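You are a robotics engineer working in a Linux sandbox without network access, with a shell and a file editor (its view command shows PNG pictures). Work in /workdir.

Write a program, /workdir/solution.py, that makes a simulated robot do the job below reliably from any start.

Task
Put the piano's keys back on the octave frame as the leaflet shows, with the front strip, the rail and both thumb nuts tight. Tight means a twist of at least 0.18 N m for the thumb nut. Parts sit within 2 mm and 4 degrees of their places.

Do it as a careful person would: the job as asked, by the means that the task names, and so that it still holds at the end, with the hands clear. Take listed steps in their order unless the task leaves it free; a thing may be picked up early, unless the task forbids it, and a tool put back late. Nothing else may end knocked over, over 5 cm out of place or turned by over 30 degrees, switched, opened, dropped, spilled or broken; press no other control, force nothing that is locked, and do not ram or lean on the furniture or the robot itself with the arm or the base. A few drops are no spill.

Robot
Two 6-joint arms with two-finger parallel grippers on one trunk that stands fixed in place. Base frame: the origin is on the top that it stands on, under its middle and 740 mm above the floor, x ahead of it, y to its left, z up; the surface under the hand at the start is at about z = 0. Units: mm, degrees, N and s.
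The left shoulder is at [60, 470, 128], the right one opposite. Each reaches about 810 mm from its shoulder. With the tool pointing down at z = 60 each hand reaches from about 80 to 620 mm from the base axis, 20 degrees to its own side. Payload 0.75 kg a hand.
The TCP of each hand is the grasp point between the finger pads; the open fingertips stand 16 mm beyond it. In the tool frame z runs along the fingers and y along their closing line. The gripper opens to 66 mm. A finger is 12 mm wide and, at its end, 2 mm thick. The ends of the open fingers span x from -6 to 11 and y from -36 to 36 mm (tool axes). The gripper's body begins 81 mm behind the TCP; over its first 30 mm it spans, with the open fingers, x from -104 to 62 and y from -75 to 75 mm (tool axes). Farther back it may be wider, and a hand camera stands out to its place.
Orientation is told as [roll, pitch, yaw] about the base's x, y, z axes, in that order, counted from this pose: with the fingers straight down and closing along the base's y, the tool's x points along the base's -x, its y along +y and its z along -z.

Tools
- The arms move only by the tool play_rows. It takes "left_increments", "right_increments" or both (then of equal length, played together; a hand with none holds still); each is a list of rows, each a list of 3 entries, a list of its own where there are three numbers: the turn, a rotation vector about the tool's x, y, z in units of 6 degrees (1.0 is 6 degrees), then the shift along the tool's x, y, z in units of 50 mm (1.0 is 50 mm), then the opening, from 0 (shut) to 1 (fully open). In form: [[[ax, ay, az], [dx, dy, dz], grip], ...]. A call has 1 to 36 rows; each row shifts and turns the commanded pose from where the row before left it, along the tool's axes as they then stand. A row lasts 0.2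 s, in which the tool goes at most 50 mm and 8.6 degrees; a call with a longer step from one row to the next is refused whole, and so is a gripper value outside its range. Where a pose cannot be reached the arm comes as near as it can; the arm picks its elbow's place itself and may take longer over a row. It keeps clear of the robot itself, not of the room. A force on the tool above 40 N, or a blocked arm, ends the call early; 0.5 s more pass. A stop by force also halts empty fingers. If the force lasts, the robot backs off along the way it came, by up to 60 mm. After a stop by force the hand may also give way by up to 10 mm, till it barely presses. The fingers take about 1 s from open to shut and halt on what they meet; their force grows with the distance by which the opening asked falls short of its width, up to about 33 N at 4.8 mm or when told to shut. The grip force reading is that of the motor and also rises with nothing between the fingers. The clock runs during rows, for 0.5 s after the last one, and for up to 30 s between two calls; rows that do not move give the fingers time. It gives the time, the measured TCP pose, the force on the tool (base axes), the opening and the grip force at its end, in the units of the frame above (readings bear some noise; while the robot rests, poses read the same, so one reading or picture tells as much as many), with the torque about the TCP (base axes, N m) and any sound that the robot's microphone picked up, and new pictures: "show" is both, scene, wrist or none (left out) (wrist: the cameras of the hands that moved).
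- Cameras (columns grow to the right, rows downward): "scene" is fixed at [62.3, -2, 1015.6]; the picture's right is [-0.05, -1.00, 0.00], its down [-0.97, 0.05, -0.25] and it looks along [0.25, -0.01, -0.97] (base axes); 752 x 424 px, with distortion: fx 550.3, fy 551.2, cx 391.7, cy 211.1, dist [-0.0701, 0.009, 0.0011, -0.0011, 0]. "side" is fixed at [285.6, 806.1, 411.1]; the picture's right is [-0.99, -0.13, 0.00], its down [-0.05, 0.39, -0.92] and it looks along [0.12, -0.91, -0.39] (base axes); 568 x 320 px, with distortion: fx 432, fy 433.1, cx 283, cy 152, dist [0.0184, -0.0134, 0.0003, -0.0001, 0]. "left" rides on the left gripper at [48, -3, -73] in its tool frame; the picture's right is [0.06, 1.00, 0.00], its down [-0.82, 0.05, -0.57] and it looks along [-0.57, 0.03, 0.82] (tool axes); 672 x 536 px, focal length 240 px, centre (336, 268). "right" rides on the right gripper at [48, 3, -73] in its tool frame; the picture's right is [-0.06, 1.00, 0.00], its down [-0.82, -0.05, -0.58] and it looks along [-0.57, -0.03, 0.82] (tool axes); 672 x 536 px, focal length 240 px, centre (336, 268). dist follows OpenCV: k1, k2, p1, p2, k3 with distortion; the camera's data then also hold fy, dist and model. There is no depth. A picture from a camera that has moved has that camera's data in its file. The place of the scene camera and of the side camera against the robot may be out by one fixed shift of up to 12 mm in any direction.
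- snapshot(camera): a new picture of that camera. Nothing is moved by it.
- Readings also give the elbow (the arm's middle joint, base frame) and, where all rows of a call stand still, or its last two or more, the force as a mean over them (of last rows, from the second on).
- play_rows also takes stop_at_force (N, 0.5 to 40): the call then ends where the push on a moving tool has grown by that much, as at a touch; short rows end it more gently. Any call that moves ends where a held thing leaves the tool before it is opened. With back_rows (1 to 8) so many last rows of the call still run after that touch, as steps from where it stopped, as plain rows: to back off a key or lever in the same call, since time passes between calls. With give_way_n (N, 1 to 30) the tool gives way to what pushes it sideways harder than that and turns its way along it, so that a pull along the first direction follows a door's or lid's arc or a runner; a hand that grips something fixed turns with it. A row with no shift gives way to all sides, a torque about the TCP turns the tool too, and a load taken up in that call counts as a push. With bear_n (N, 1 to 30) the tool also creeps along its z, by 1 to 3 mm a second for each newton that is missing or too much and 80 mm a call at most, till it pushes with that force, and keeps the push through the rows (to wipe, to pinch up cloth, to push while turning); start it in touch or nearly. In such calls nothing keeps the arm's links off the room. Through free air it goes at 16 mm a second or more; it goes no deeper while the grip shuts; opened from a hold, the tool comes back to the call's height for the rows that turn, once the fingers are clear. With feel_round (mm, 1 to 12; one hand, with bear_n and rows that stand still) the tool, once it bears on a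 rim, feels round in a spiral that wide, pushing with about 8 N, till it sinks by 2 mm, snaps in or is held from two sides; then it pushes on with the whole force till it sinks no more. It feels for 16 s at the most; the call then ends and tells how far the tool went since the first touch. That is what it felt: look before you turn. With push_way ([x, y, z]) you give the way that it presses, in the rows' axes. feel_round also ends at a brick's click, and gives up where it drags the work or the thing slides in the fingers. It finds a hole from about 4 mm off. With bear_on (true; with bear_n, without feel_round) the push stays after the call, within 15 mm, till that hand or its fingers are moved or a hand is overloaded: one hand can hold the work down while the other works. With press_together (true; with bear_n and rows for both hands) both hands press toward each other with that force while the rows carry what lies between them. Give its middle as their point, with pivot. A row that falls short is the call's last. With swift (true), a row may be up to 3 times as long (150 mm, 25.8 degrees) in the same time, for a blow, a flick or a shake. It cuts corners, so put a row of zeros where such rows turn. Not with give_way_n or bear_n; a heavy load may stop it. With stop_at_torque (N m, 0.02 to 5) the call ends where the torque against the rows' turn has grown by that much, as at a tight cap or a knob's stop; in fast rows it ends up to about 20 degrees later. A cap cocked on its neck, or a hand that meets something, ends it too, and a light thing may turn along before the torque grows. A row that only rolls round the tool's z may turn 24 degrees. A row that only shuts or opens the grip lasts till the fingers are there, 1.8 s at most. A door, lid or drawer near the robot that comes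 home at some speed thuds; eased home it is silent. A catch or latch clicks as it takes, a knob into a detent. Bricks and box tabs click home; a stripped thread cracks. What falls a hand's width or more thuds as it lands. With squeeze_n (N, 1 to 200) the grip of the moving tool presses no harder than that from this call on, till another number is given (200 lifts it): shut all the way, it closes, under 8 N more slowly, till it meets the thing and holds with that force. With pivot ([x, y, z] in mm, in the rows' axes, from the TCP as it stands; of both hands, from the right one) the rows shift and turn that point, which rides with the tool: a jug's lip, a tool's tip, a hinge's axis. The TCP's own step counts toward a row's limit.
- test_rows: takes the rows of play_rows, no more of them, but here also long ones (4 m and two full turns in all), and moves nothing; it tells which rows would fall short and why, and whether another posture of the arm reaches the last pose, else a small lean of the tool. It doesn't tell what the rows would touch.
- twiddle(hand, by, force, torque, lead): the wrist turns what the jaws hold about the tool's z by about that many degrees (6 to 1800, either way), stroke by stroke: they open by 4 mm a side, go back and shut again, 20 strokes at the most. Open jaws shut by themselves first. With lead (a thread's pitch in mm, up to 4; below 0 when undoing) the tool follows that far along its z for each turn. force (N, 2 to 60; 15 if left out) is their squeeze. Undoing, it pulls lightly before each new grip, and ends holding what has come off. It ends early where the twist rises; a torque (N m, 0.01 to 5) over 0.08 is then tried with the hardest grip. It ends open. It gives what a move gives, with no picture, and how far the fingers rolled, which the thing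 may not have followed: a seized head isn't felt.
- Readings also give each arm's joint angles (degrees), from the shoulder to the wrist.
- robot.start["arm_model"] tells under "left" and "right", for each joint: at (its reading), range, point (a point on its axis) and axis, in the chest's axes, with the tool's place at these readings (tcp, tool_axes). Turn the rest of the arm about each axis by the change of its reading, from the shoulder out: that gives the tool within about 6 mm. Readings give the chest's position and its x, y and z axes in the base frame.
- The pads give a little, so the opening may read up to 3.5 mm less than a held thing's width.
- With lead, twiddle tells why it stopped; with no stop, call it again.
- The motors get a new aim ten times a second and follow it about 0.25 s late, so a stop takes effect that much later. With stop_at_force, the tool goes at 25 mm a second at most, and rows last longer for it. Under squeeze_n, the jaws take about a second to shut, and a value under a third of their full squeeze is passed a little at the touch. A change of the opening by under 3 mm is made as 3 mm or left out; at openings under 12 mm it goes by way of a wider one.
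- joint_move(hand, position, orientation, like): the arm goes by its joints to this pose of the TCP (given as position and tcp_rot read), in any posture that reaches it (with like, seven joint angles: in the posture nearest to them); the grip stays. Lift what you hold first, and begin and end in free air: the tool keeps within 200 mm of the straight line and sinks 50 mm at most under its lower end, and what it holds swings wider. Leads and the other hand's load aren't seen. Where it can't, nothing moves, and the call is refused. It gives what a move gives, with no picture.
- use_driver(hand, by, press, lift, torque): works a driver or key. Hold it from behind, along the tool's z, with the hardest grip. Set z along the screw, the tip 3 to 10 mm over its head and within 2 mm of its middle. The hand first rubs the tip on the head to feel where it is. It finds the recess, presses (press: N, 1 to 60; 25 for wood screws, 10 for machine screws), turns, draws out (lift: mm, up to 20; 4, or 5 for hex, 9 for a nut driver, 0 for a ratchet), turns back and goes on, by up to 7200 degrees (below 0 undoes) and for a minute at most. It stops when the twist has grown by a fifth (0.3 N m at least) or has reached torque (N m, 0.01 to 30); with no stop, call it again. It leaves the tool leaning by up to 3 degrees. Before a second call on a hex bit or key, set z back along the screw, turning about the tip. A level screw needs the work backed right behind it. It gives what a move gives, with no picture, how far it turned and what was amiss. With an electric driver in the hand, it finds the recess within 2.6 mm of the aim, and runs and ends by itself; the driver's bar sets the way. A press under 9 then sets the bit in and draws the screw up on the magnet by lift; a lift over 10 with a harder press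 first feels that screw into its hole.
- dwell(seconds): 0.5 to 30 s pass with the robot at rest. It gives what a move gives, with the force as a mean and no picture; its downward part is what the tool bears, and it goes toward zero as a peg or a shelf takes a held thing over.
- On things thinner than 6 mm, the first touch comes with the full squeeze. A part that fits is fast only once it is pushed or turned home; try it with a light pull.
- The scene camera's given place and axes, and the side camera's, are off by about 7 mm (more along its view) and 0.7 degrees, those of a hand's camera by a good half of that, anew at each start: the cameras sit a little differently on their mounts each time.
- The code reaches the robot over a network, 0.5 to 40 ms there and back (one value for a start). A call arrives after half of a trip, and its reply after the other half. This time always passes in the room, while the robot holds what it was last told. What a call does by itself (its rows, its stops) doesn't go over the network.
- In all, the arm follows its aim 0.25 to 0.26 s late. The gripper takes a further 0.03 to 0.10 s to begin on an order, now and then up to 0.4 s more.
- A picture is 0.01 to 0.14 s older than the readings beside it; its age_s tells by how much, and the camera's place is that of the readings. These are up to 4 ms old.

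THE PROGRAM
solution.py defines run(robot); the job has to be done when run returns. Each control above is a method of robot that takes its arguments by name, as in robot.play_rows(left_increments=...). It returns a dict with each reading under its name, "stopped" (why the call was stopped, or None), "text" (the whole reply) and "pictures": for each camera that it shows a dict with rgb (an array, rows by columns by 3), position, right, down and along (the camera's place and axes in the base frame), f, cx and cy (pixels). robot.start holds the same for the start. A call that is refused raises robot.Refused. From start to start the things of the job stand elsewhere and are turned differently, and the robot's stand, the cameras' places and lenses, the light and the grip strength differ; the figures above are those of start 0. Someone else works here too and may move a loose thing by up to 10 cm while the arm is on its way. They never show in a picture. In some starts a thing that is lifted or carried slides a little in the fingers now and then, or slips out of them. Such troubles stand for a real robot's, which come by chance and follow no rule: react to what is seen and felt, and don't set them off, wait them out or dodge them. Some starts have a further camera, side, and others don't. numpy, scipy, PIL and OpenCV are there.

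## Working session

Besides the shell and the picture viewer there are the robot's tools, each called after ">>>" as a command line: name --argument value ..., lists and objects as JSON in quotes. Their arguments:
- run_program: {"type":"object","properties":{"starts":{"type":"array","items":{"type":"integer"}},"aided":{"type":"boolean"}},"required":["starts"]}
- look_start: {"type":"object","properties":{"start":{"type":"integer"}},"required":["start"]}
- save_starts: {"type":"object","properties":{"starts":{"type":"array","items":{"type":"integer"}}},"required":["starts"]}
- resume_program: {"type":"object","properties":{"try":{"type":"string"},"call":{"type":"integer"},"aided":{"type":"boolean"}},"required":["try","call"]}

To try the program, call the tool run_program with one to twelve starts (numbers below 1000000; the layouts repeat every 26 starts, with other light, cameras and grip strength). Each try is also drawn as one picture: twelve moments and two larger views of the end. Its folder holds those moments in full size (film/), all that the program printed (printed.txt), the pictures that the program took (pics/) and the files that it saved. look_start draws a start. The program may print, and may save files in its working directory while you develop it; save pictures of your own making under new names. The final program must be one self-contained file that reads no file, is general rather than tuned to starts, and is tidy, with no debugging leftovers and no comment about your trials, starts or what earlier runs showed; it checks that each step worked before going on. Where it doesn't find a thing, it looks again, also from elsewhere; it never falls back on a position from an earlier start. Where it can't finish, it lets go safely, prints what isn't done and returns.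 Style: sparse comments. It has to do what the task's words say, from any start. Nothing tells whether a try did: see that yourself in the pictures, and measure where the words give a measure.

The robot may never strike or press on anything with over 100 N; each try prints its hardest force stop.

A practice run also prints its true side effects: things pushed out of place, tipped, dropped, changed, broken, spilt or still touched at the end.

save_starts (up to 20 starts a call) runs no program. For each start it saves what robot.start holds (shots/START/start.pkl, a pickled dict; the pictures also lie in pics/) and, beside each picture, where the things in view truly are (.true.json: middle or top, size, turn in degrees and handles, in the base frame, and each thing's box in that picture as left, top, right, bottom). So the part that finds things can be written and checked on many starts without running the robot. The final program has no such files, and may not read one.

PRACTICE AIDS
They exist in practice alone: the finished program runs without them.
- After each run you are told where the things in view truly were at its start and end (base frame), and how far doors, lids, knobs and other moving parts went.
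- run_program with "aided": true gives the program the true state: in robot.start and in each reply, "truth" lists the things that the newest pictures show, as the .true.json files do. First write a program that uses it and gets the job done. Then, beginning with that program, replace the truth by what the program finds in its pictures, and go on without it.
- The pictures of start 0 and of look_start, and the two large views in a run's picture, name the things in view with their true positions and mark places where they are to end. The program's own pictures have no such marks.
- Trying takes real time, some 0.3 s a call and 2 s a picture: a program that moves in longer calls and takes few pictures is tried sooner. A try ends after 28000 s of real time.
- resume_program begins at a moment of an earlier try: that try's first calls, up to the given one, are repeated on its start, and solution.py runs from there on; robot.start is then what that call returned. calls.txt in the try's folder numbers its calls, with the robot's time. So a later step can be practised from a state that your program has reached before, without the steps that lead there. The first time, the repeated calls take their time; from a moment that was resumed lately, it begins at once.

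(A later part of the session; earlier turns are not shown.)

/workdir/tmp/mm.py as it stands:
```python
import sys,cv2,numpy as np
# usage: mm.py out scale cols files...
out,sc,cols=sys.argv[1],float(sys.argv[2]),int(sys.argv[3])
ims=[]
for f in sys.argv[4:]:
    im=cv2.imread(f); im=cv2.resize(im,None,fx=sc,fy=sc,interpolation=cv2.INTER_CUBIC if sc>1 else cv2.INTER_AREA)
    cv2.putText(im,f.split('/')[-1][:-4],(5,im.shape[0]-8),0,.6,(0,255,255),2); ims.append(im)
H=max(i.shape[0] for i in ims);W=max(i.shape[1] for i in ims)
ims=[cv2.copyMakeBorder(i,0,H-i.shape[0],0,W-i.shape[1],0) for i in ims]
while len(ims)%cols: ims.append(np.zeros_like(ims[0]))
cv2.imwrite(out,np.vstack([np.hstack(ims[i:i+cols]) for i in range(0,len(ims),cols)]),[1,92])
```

>>> run_program --starts '[0]' --aided true

```text
start 0: the program ran to its end; ended at 108 s after 66 calls; force stops 0; side effects: key rail is still touched; picture: runs/007_start0/film.png
truly, at the start (base frame, mm): octave frame middle [302.0, -34.0, 48.0], turned -89.0 degrees; red-dot key middle [312.0, 281.0, 22.0], turned -89.0 degrees; black piano key middle [327.0, -292.0, 28.0], turned -89.0 degrees; orange-dot key middle [324.0, -194.0, 22.0], turned -89.0 degrees; black piano key middle [328.0, -334.0, 28.0], turned -89.0 degrees; yellow-dot key middle [315.0, 181.0, 22.0], turned -89.0 degrees; green-dot key middle [325.0, -244.0, 22.0], turned -89.0 degrees; black piano key middle [329.0, -376.0, 28.0], turned -89.0 degrees; blue-dot key middle [311.0, 331.0, 22.0], turned -89.0 degrees; black piano key middle [446.0, -275.0, 28.0], turned 1.0 degrees; purple-dot key middle [316.0, 131.0, 22.0], turned -89.0 degrees; black piano key middle [488.0, -274.0, 28.0], turned 1.0 degrees; pink-dot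 key middle [314.0, 231.0, 22.0], turned -89.0 degrees; front strip middle [464.0, 234.0, 25.0], turned -89.0 degrees; key rail middle [470.0, -30.0, 19.0], turned -89.0 degrees; thumb nut middle [188.0, 263.0, 21.0], turned -89.0 degrees
truly, at the end (base frame, mm): octave frame middle [302.0, -34.0, 48.0], turned -89.0 degrees; red-dot key middle [312.0, 281.0, 22.0], turned -89.0 degrees; black piano key middle [326.0, -293.0, 28.0], turned -87.0 degrees; orange-dot key middle [324.0, -194.0, 22.0], turned -89.0 degrees; black piano key middle [328.0, -334.0, 28.0], turned -89.0 degrees; yellow-dot key middle [315.0, 181.0, 22.0], turned -89.0 degrees; green-dot key middle [325.0, -244.0, 22.0], turned -89.0 degrees; black piano key middle [329.0, -376.0, 28.0], turned -89.0 degrees; blue-dot key middle [311.0, 331.0, 22.0], turned -89.0 degrees; black piano key middle [446.0, -275.0, 28.0], turned 1.0 degrees; purple-dot key middle [314.0, 125.0, 22.0], turned -93.0 degrees; black piano key middle [488.0, -274.0, 28.0], turned 1.0 degrees; pink-dot key middle [314.0, 231.0, 22.0], turned -89.0 degrees; front strip middle [464.0, 234.0, 25.0], turned -89.0 degrees; key rail middle [327.0, -36.0, 253.0], turned -157.0 degrees; thumb nut middle [188.0, 263.0, 21.0], turned -89.0 degrees
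got [397.4, 18.1, 252.5] [-90.1, -0.1, -0.1] F [-5.9, 4.3, -0.2] 65.5 None 63.1 [] []
left cmd [290.  15. 280.] [-90.   0.   0.] got [291.7, 15.6, 277.4] [-89.8, 0.3, 0.1] F [4.1, -3.5, -1.2] 65.5 None 64.9 [] []
left cmd [300. 150. 250.] [-90.   0.   0.] got [299.5, 149.2, 251.0] [-90.3, 0.4, -0.2] F [4.3, -2.5, -1.3] 65.5 None 66.8 [] []
left cmd [300. 200. 200.] [0. 0. 0.] got [298.9, 202.6, 201.0] [-0.5, -0.1, 0.2] F [-3.0, 4.4, -2.3] 65.5 None 70.2 [] []
right cmd [ 300. -200.  250.] [90.  0.  0.] got [300.8, -197.3, 248.7] [89.9, 0.1, 0.2] F [5.4, 2.7, -1.5] 10.1 None 72.1 [] []
right cmd [ 315. -292.  150.] [0. 0. 0.] got [313.3, -294.5, 149.5] [-0.1, 0.0, 0.1] F [-3.7, -4.4, -3.2] 10.1 None 75.4 [] []
right cmd [ 315. -292.   45.] [0. 0. 0.] got [318.2, -290.4, 49.6] [0.3, -0.7, 0.2] F [0.0, -0.4, 9.0] 9.9 None 78.4 [] []
right cmd [ 315. -292.   45.] [0. 0. 0.] got [317.2, -289.8, 47.9] [0.5, -0.5, 0.3] F [-0.2, 0.4, 2.0] 40.0 None 79.9 [] []
right cmd [ 315. -292.  150.] [0. 0. 0.] got [313.1, -293.2, 144.2] [-0.5, 0.9, 0.2] F [-0.9, 0.6, -4.4] 40.0 None 81.6 [] []
right cmd [ 460. -100.  130.] [ 0.  0. 90.] got [462.5, -101.8, 129.9] [-0.1, 0.3, 89.4] F [-9.9, -9.1, -2.0] 66.0 None 85.0 [] []
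right cmd [470. -70.  70.] [  0. -20.  90.] got [470.3, -67.8, 57.6] [0.8, -18.9, 89.9] F [7.8, 6.4, -1.0] 66.0 None 86.3 [] []
right cmd [470. -60.  27.] [  0. -20.  90.] got [475.4, -62.2, 32.0] [-0.4, -19.9, 89.9] F [-0.3, -1.6, 5.6] 66.0 None 88.1 [] []
right cmd [470. -60.  27.] [  0. -20.  90.] got [472.8, -59.9, 32.0] [-0.2, -20.1, 90.1] F [-1.9, -1.7, 5.6] 27.0 None 89.8 [] []
right cmd [450. -80. 150.] [  0. -20.  90.] got [449.1, -80.9, 132.8] [1.4, -18.4, 90.0] F [0.7, 0.6, -4.4] 27.0 None 91.8 [] []
right cmd [320. -80. 250.] [0. 0. 0.] got [322.2, -81.1, 248.4] [-0.5, -0.1, 0.2] F [-4.1, -8.4, -6.0] 27.0 None 95.3 [] []
right cmd [300. -60. 250.] [90.  0.  0.] got [299.3, -58.6, 253.0] [89.8, -0.6, 0.4] F [-0.1, 0.3, 2.4] 27.0 None 98.7 [] []
left cmd [300. 150. 250.] [-90.   0.   0.] got [301.0, 152.4, 254.8] [-90.5, -0.3, 0.3] F [1.8, 0.2, 2.6] 65.5 None 102.0 [] []
left cmd [330.  70. 250.] [-90.   0.   0.] got [328.6, 73.3, 251.9] [-90.1, 0.1, 0.2] F [-4.2, 3.3, -0.1] 65.5 None 103.5 [] []
left cmd [230.  50. 250.] [-90.   0.   0.] got [232.0, 49.5, 249.5] [-89.9, 0.2, 0.3] F [4.6, -4.2, -1.8] 65.5 None 105.3 [] []
left cmd [420.  70. 250.] [-90.   0.   0.] got [417.8, 71.4, 251.8] [-90.2, 0.1, 0.1] F [-5.6, 1.2, 0.2] 65.5 None 107.7 [] []
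```

```bash
cd /workdir; P=runs/007_start0/pics; ls $P/*.png | sed 's/.*\///' | tr '\n' ' '; F=($(ls $P/*.png | grep -v 000_)); python3 tmp/mm.py tmp/a.jpg 1 3 ${F[1]} ${F[3]} ${F[4]} ${F[6]} ${F[8]} ${F[14]}
```

```text
000_left.png 000_right.png 000_scene.png 000_side.png 013_right.png 015_right.png 017_right.png 020_right.png 022_right.png 044_left.png 046_left.png 049_left.png 051_left.png 063_right.png 065_right.png 069_right.png 071_right.png 078_left.png 080_left.png 083_left.png 
```

View /workdir/tmp/a.jpg

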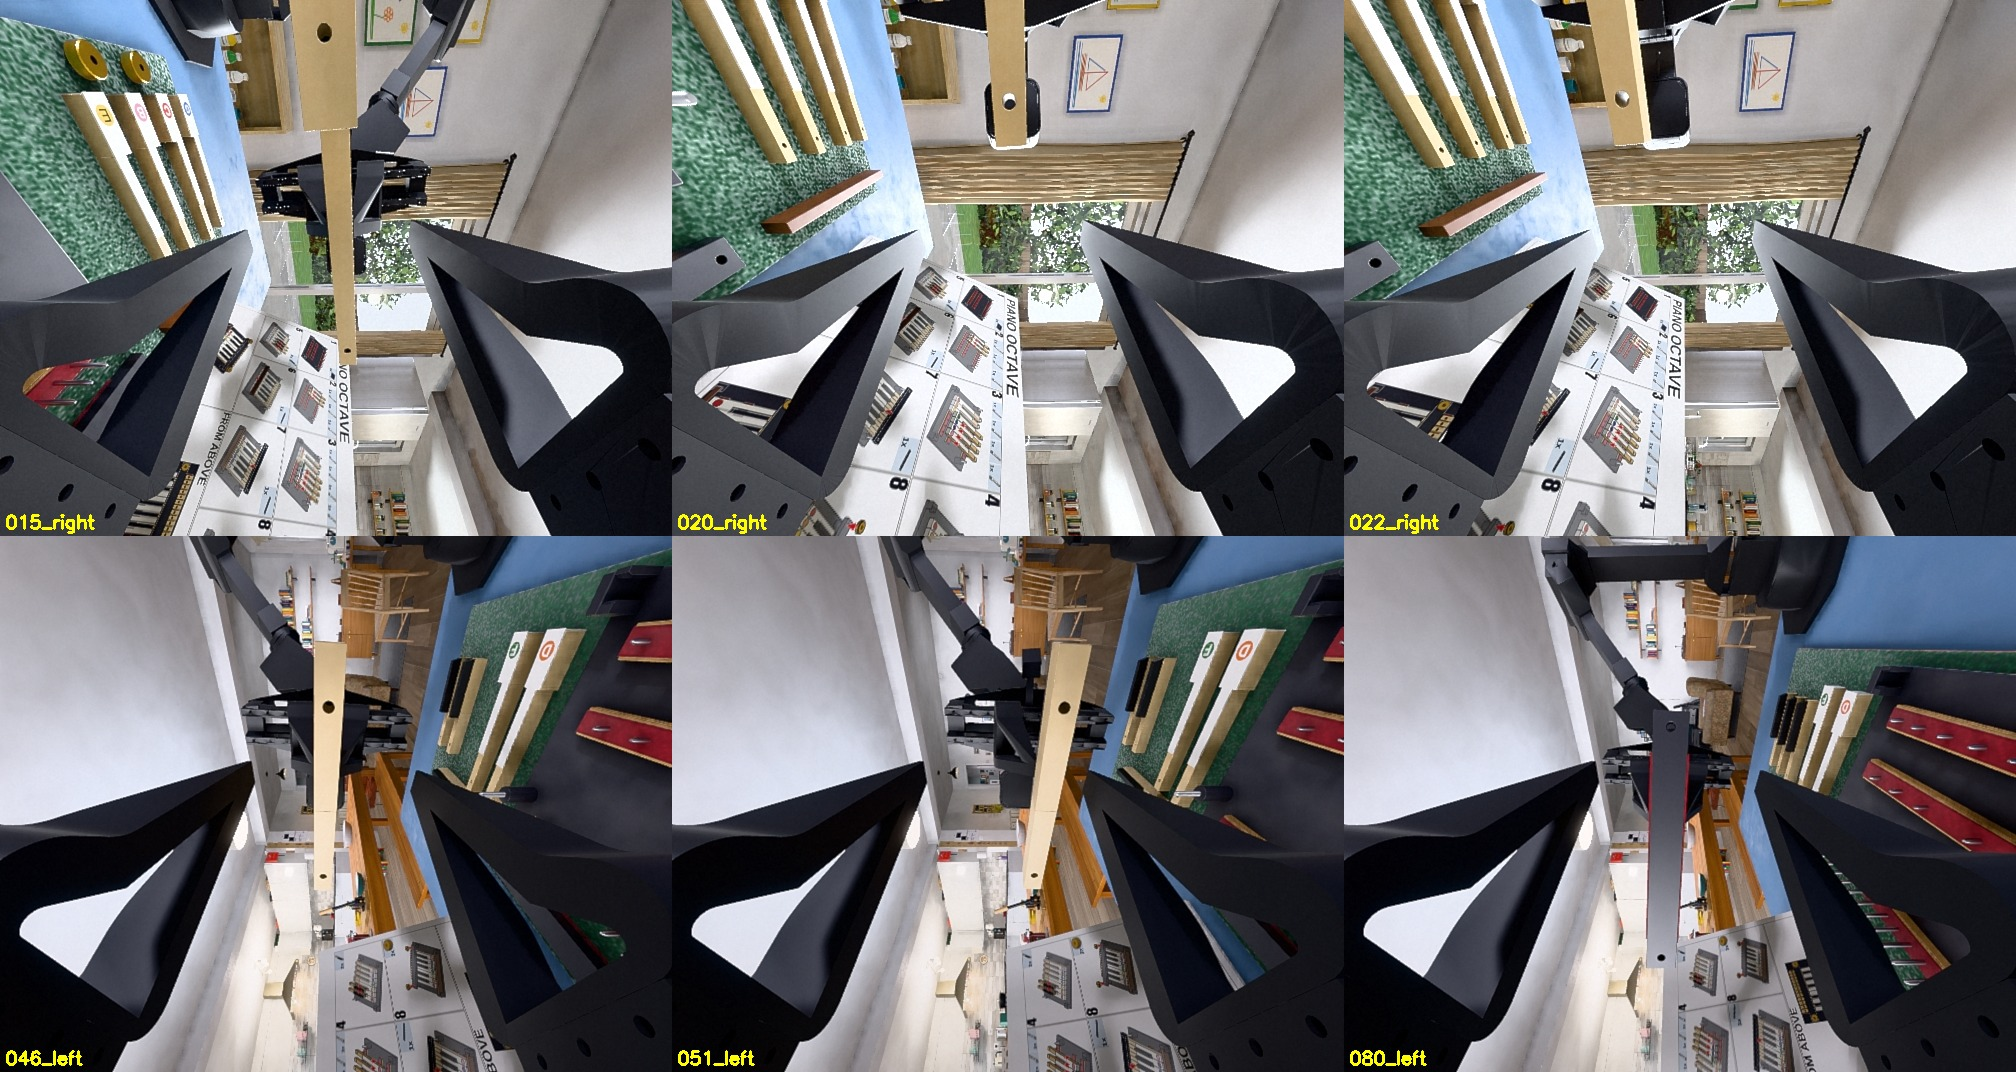

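```bash
cd /workdir; P=runs/006_start0/pics; python3 tmp/mm.py tmp/a.jpg 1 3 $P/004_right.png $P/013_right.png $P/015_right.png $P/018_right.png $P/020_right.png $P/022_right.png $P/025_right.png $P/027_right.png $P/039_right.png
```

```text
(no output)
```

View /workdir/tmp/a.jpg

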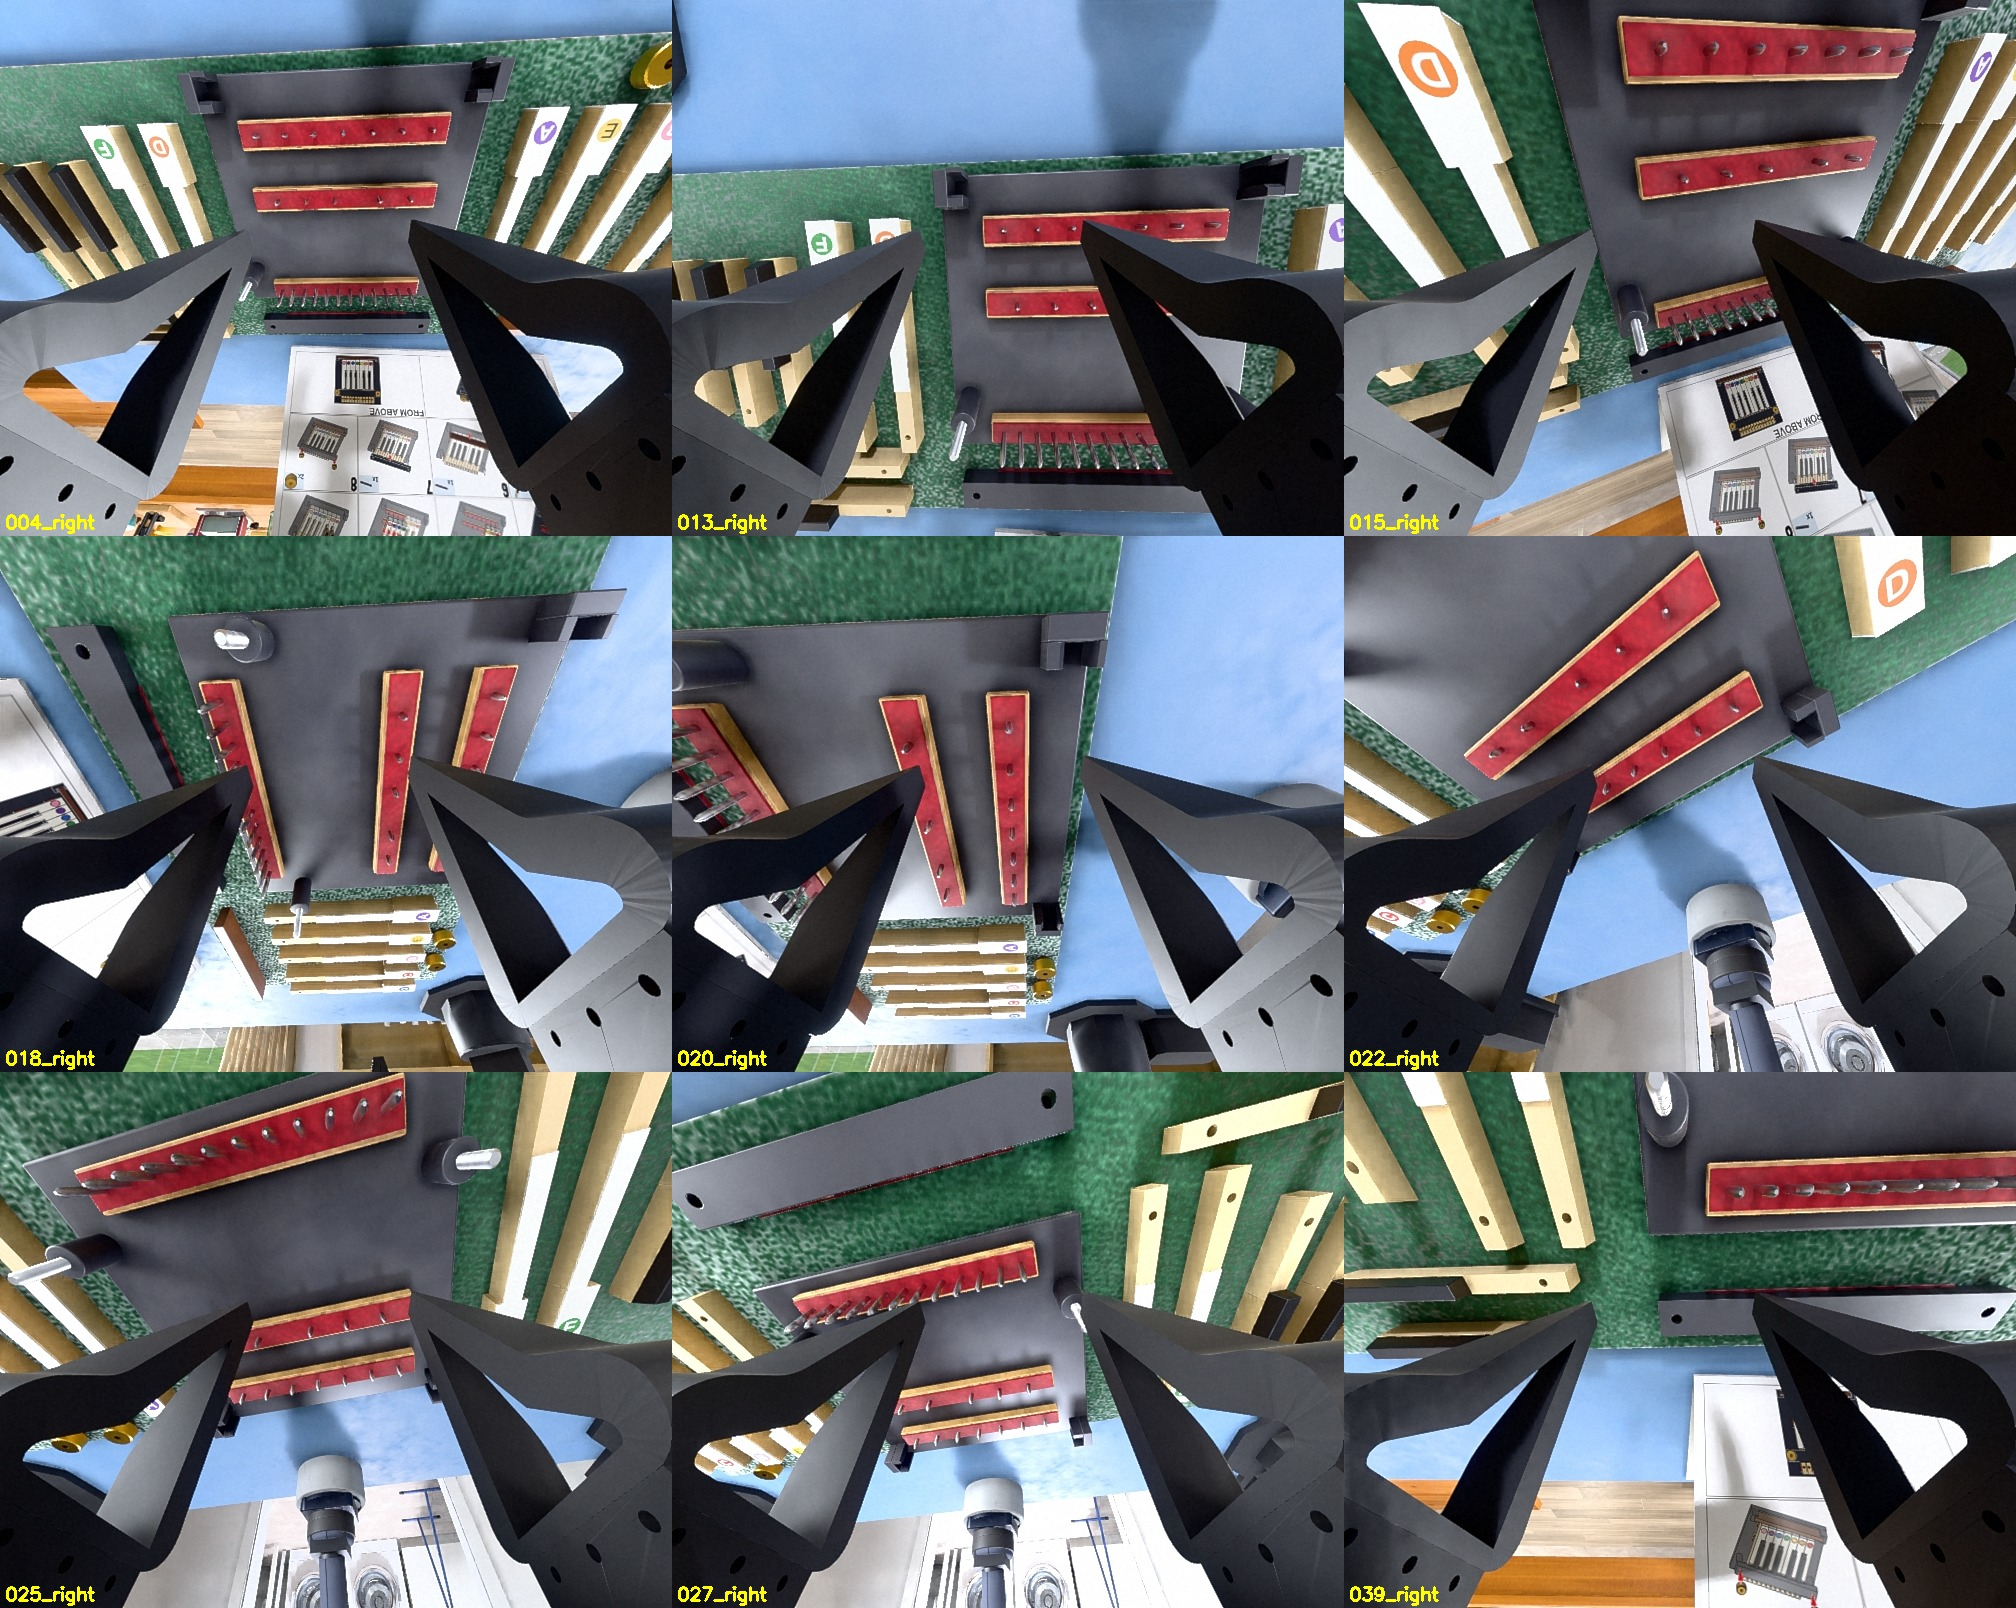

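```bash
cd /workdir; cat > tmp/crop.py <<'E'
import sys,cv2,numpy as np
# crop.py out cols size file,x,y,half ...
out,cols,S=sys.argv[1],int(sys.argv[2]),int(sys.argv[3]); ims=[]
for a in sys.argv[4:]:
    f,x,y,h=a.split(','); x,y,h=int(x),int(y),int(h)
    im=cv2.copyMakeBorder(cv2.imread(f),h,h,h,h,0)[y:y+2*h,x:x+2*h]
    ims.append(cv2.resize(im,(S,S),interpolation=cv2.INTER_CUBIC))
while len(ims)%cols: ims.append(np.zeros_like(ims[0]))
cv2.imwrite(out,np.vstack([np.hstack(ims[i:i+cols]) for i in range(0,len(ims),cols)]),[1,92])
E
P=runs/006_start0/pics; Q=runs/004_start0/pics; python3 tmp/crop.py tmp/a.jpg 3 560 $P/020_right.png,50,240,60 $P/020_right.png,400,110,50 $Q/020_left.png,90,75,55 $Q/013_left.png,150,180,60 $P/025_right.png,60,190,65 $P/015_right.png,520,50,55
```

```text
(no output)
```

View /workdir/tmp/a.jpg

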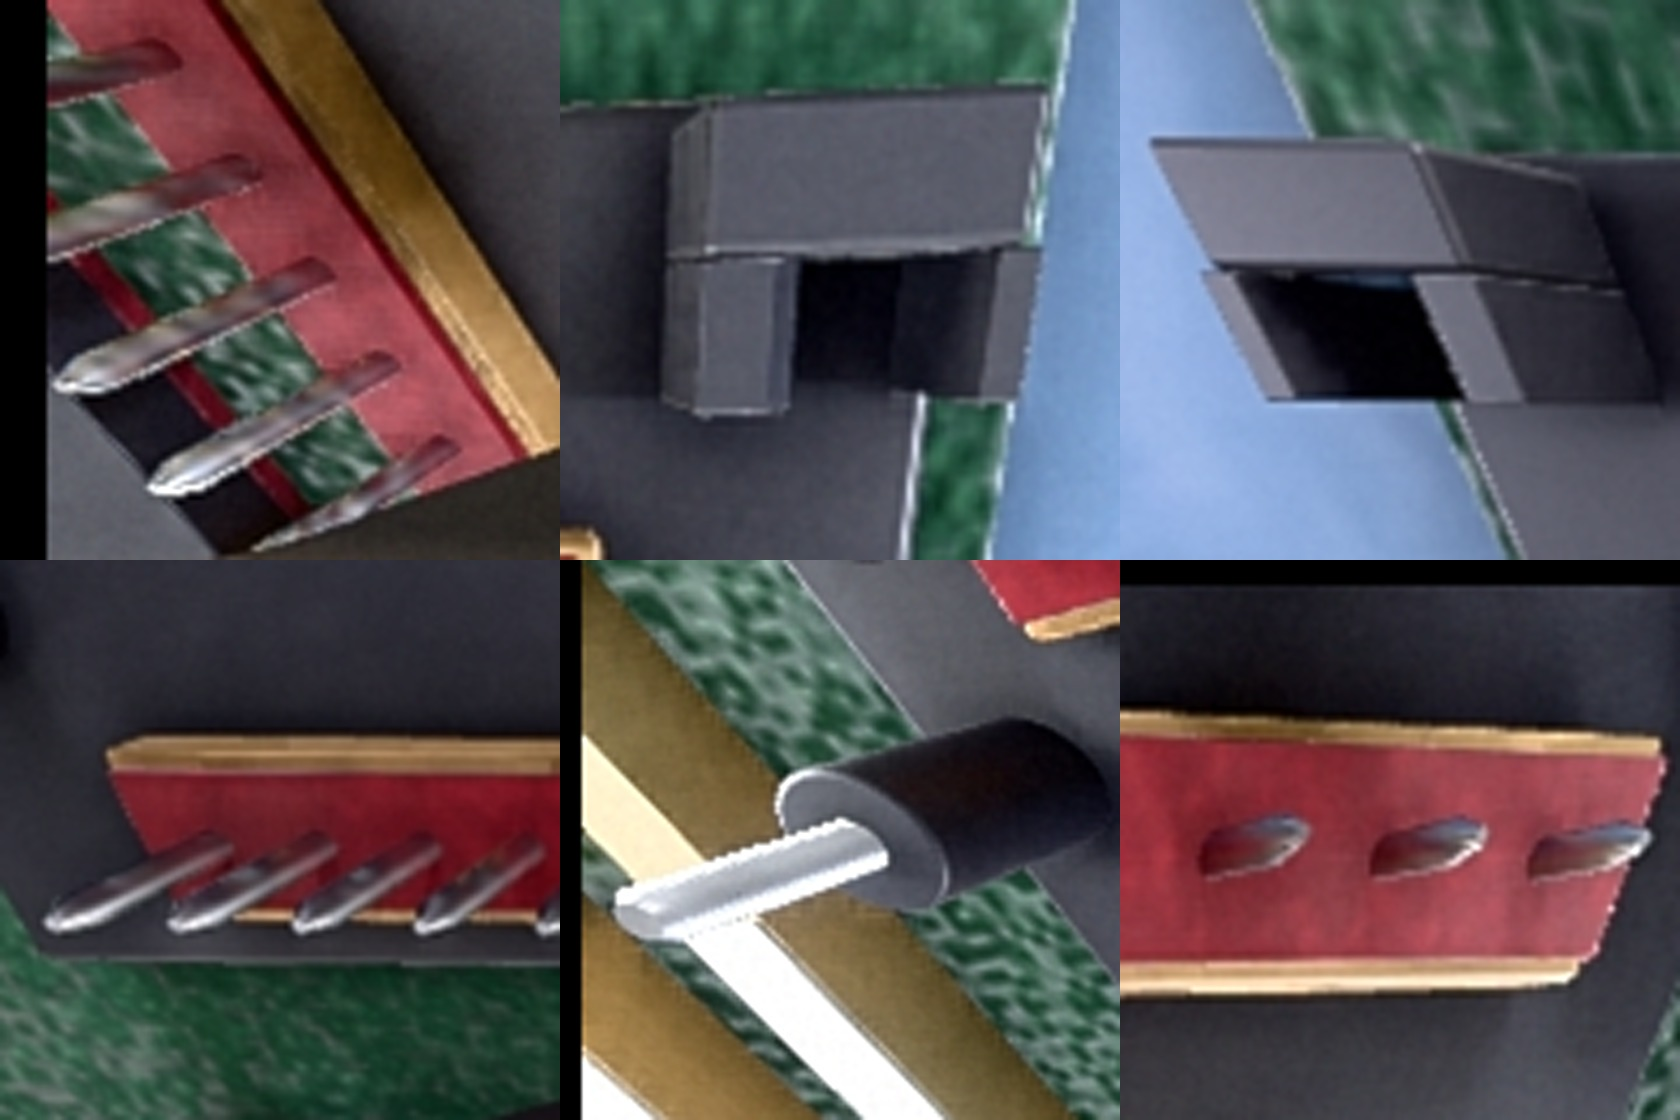

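```bash
cd /workdir
cat > tmp/ortho.py <<'E'
import pickle,numpy as np,cv2
def ortho(p,z,x0,x1,y0,y1,res):
    X,Y=np.meshgrid(np.arange(x1,x0,-res),np.arange(y1,y0,-res),indexing='ij')
    P=np.stack([X,Y,np.full_like(X,z)],-1)-p['position']
    d=P@p['along'];u=p['cx']+p['f']*(P@p['right'])/d;v=p['cy']+p['f']*(P@p['down'])/d
    return cv2.remap(p['rgb'][...,::-1],u.astype('f4'),v.astype('f4'),cv2.INTER_CUBIC)
L=[e for e in pickle.load(open('runs/006_start0/log.pkl','rb')) if e[0]=='snap']
L4=pickle.load(open('runs/004_start0/log.pkl','rb'))
ps=[L[0][3]['pictures']['right'],L4[2][2]['pictures']['left']]
ims=[]
for p in ps:
    im=ortho(p,31.,152,452,-184,116,1/3)
    for k in range(0,301,50):
        cv2.line(im,(3*k,0),(3*k,900),(0,255,255),1);cv2.line(im,(0,3*k),(900,3*k),(0,255,255),1)
    ims.append(im)
cv2.imwrite('tmp/a.jpg',np.hstack(ims))
E
python3 tmp/ortho.py
```

```text
(no output)
```

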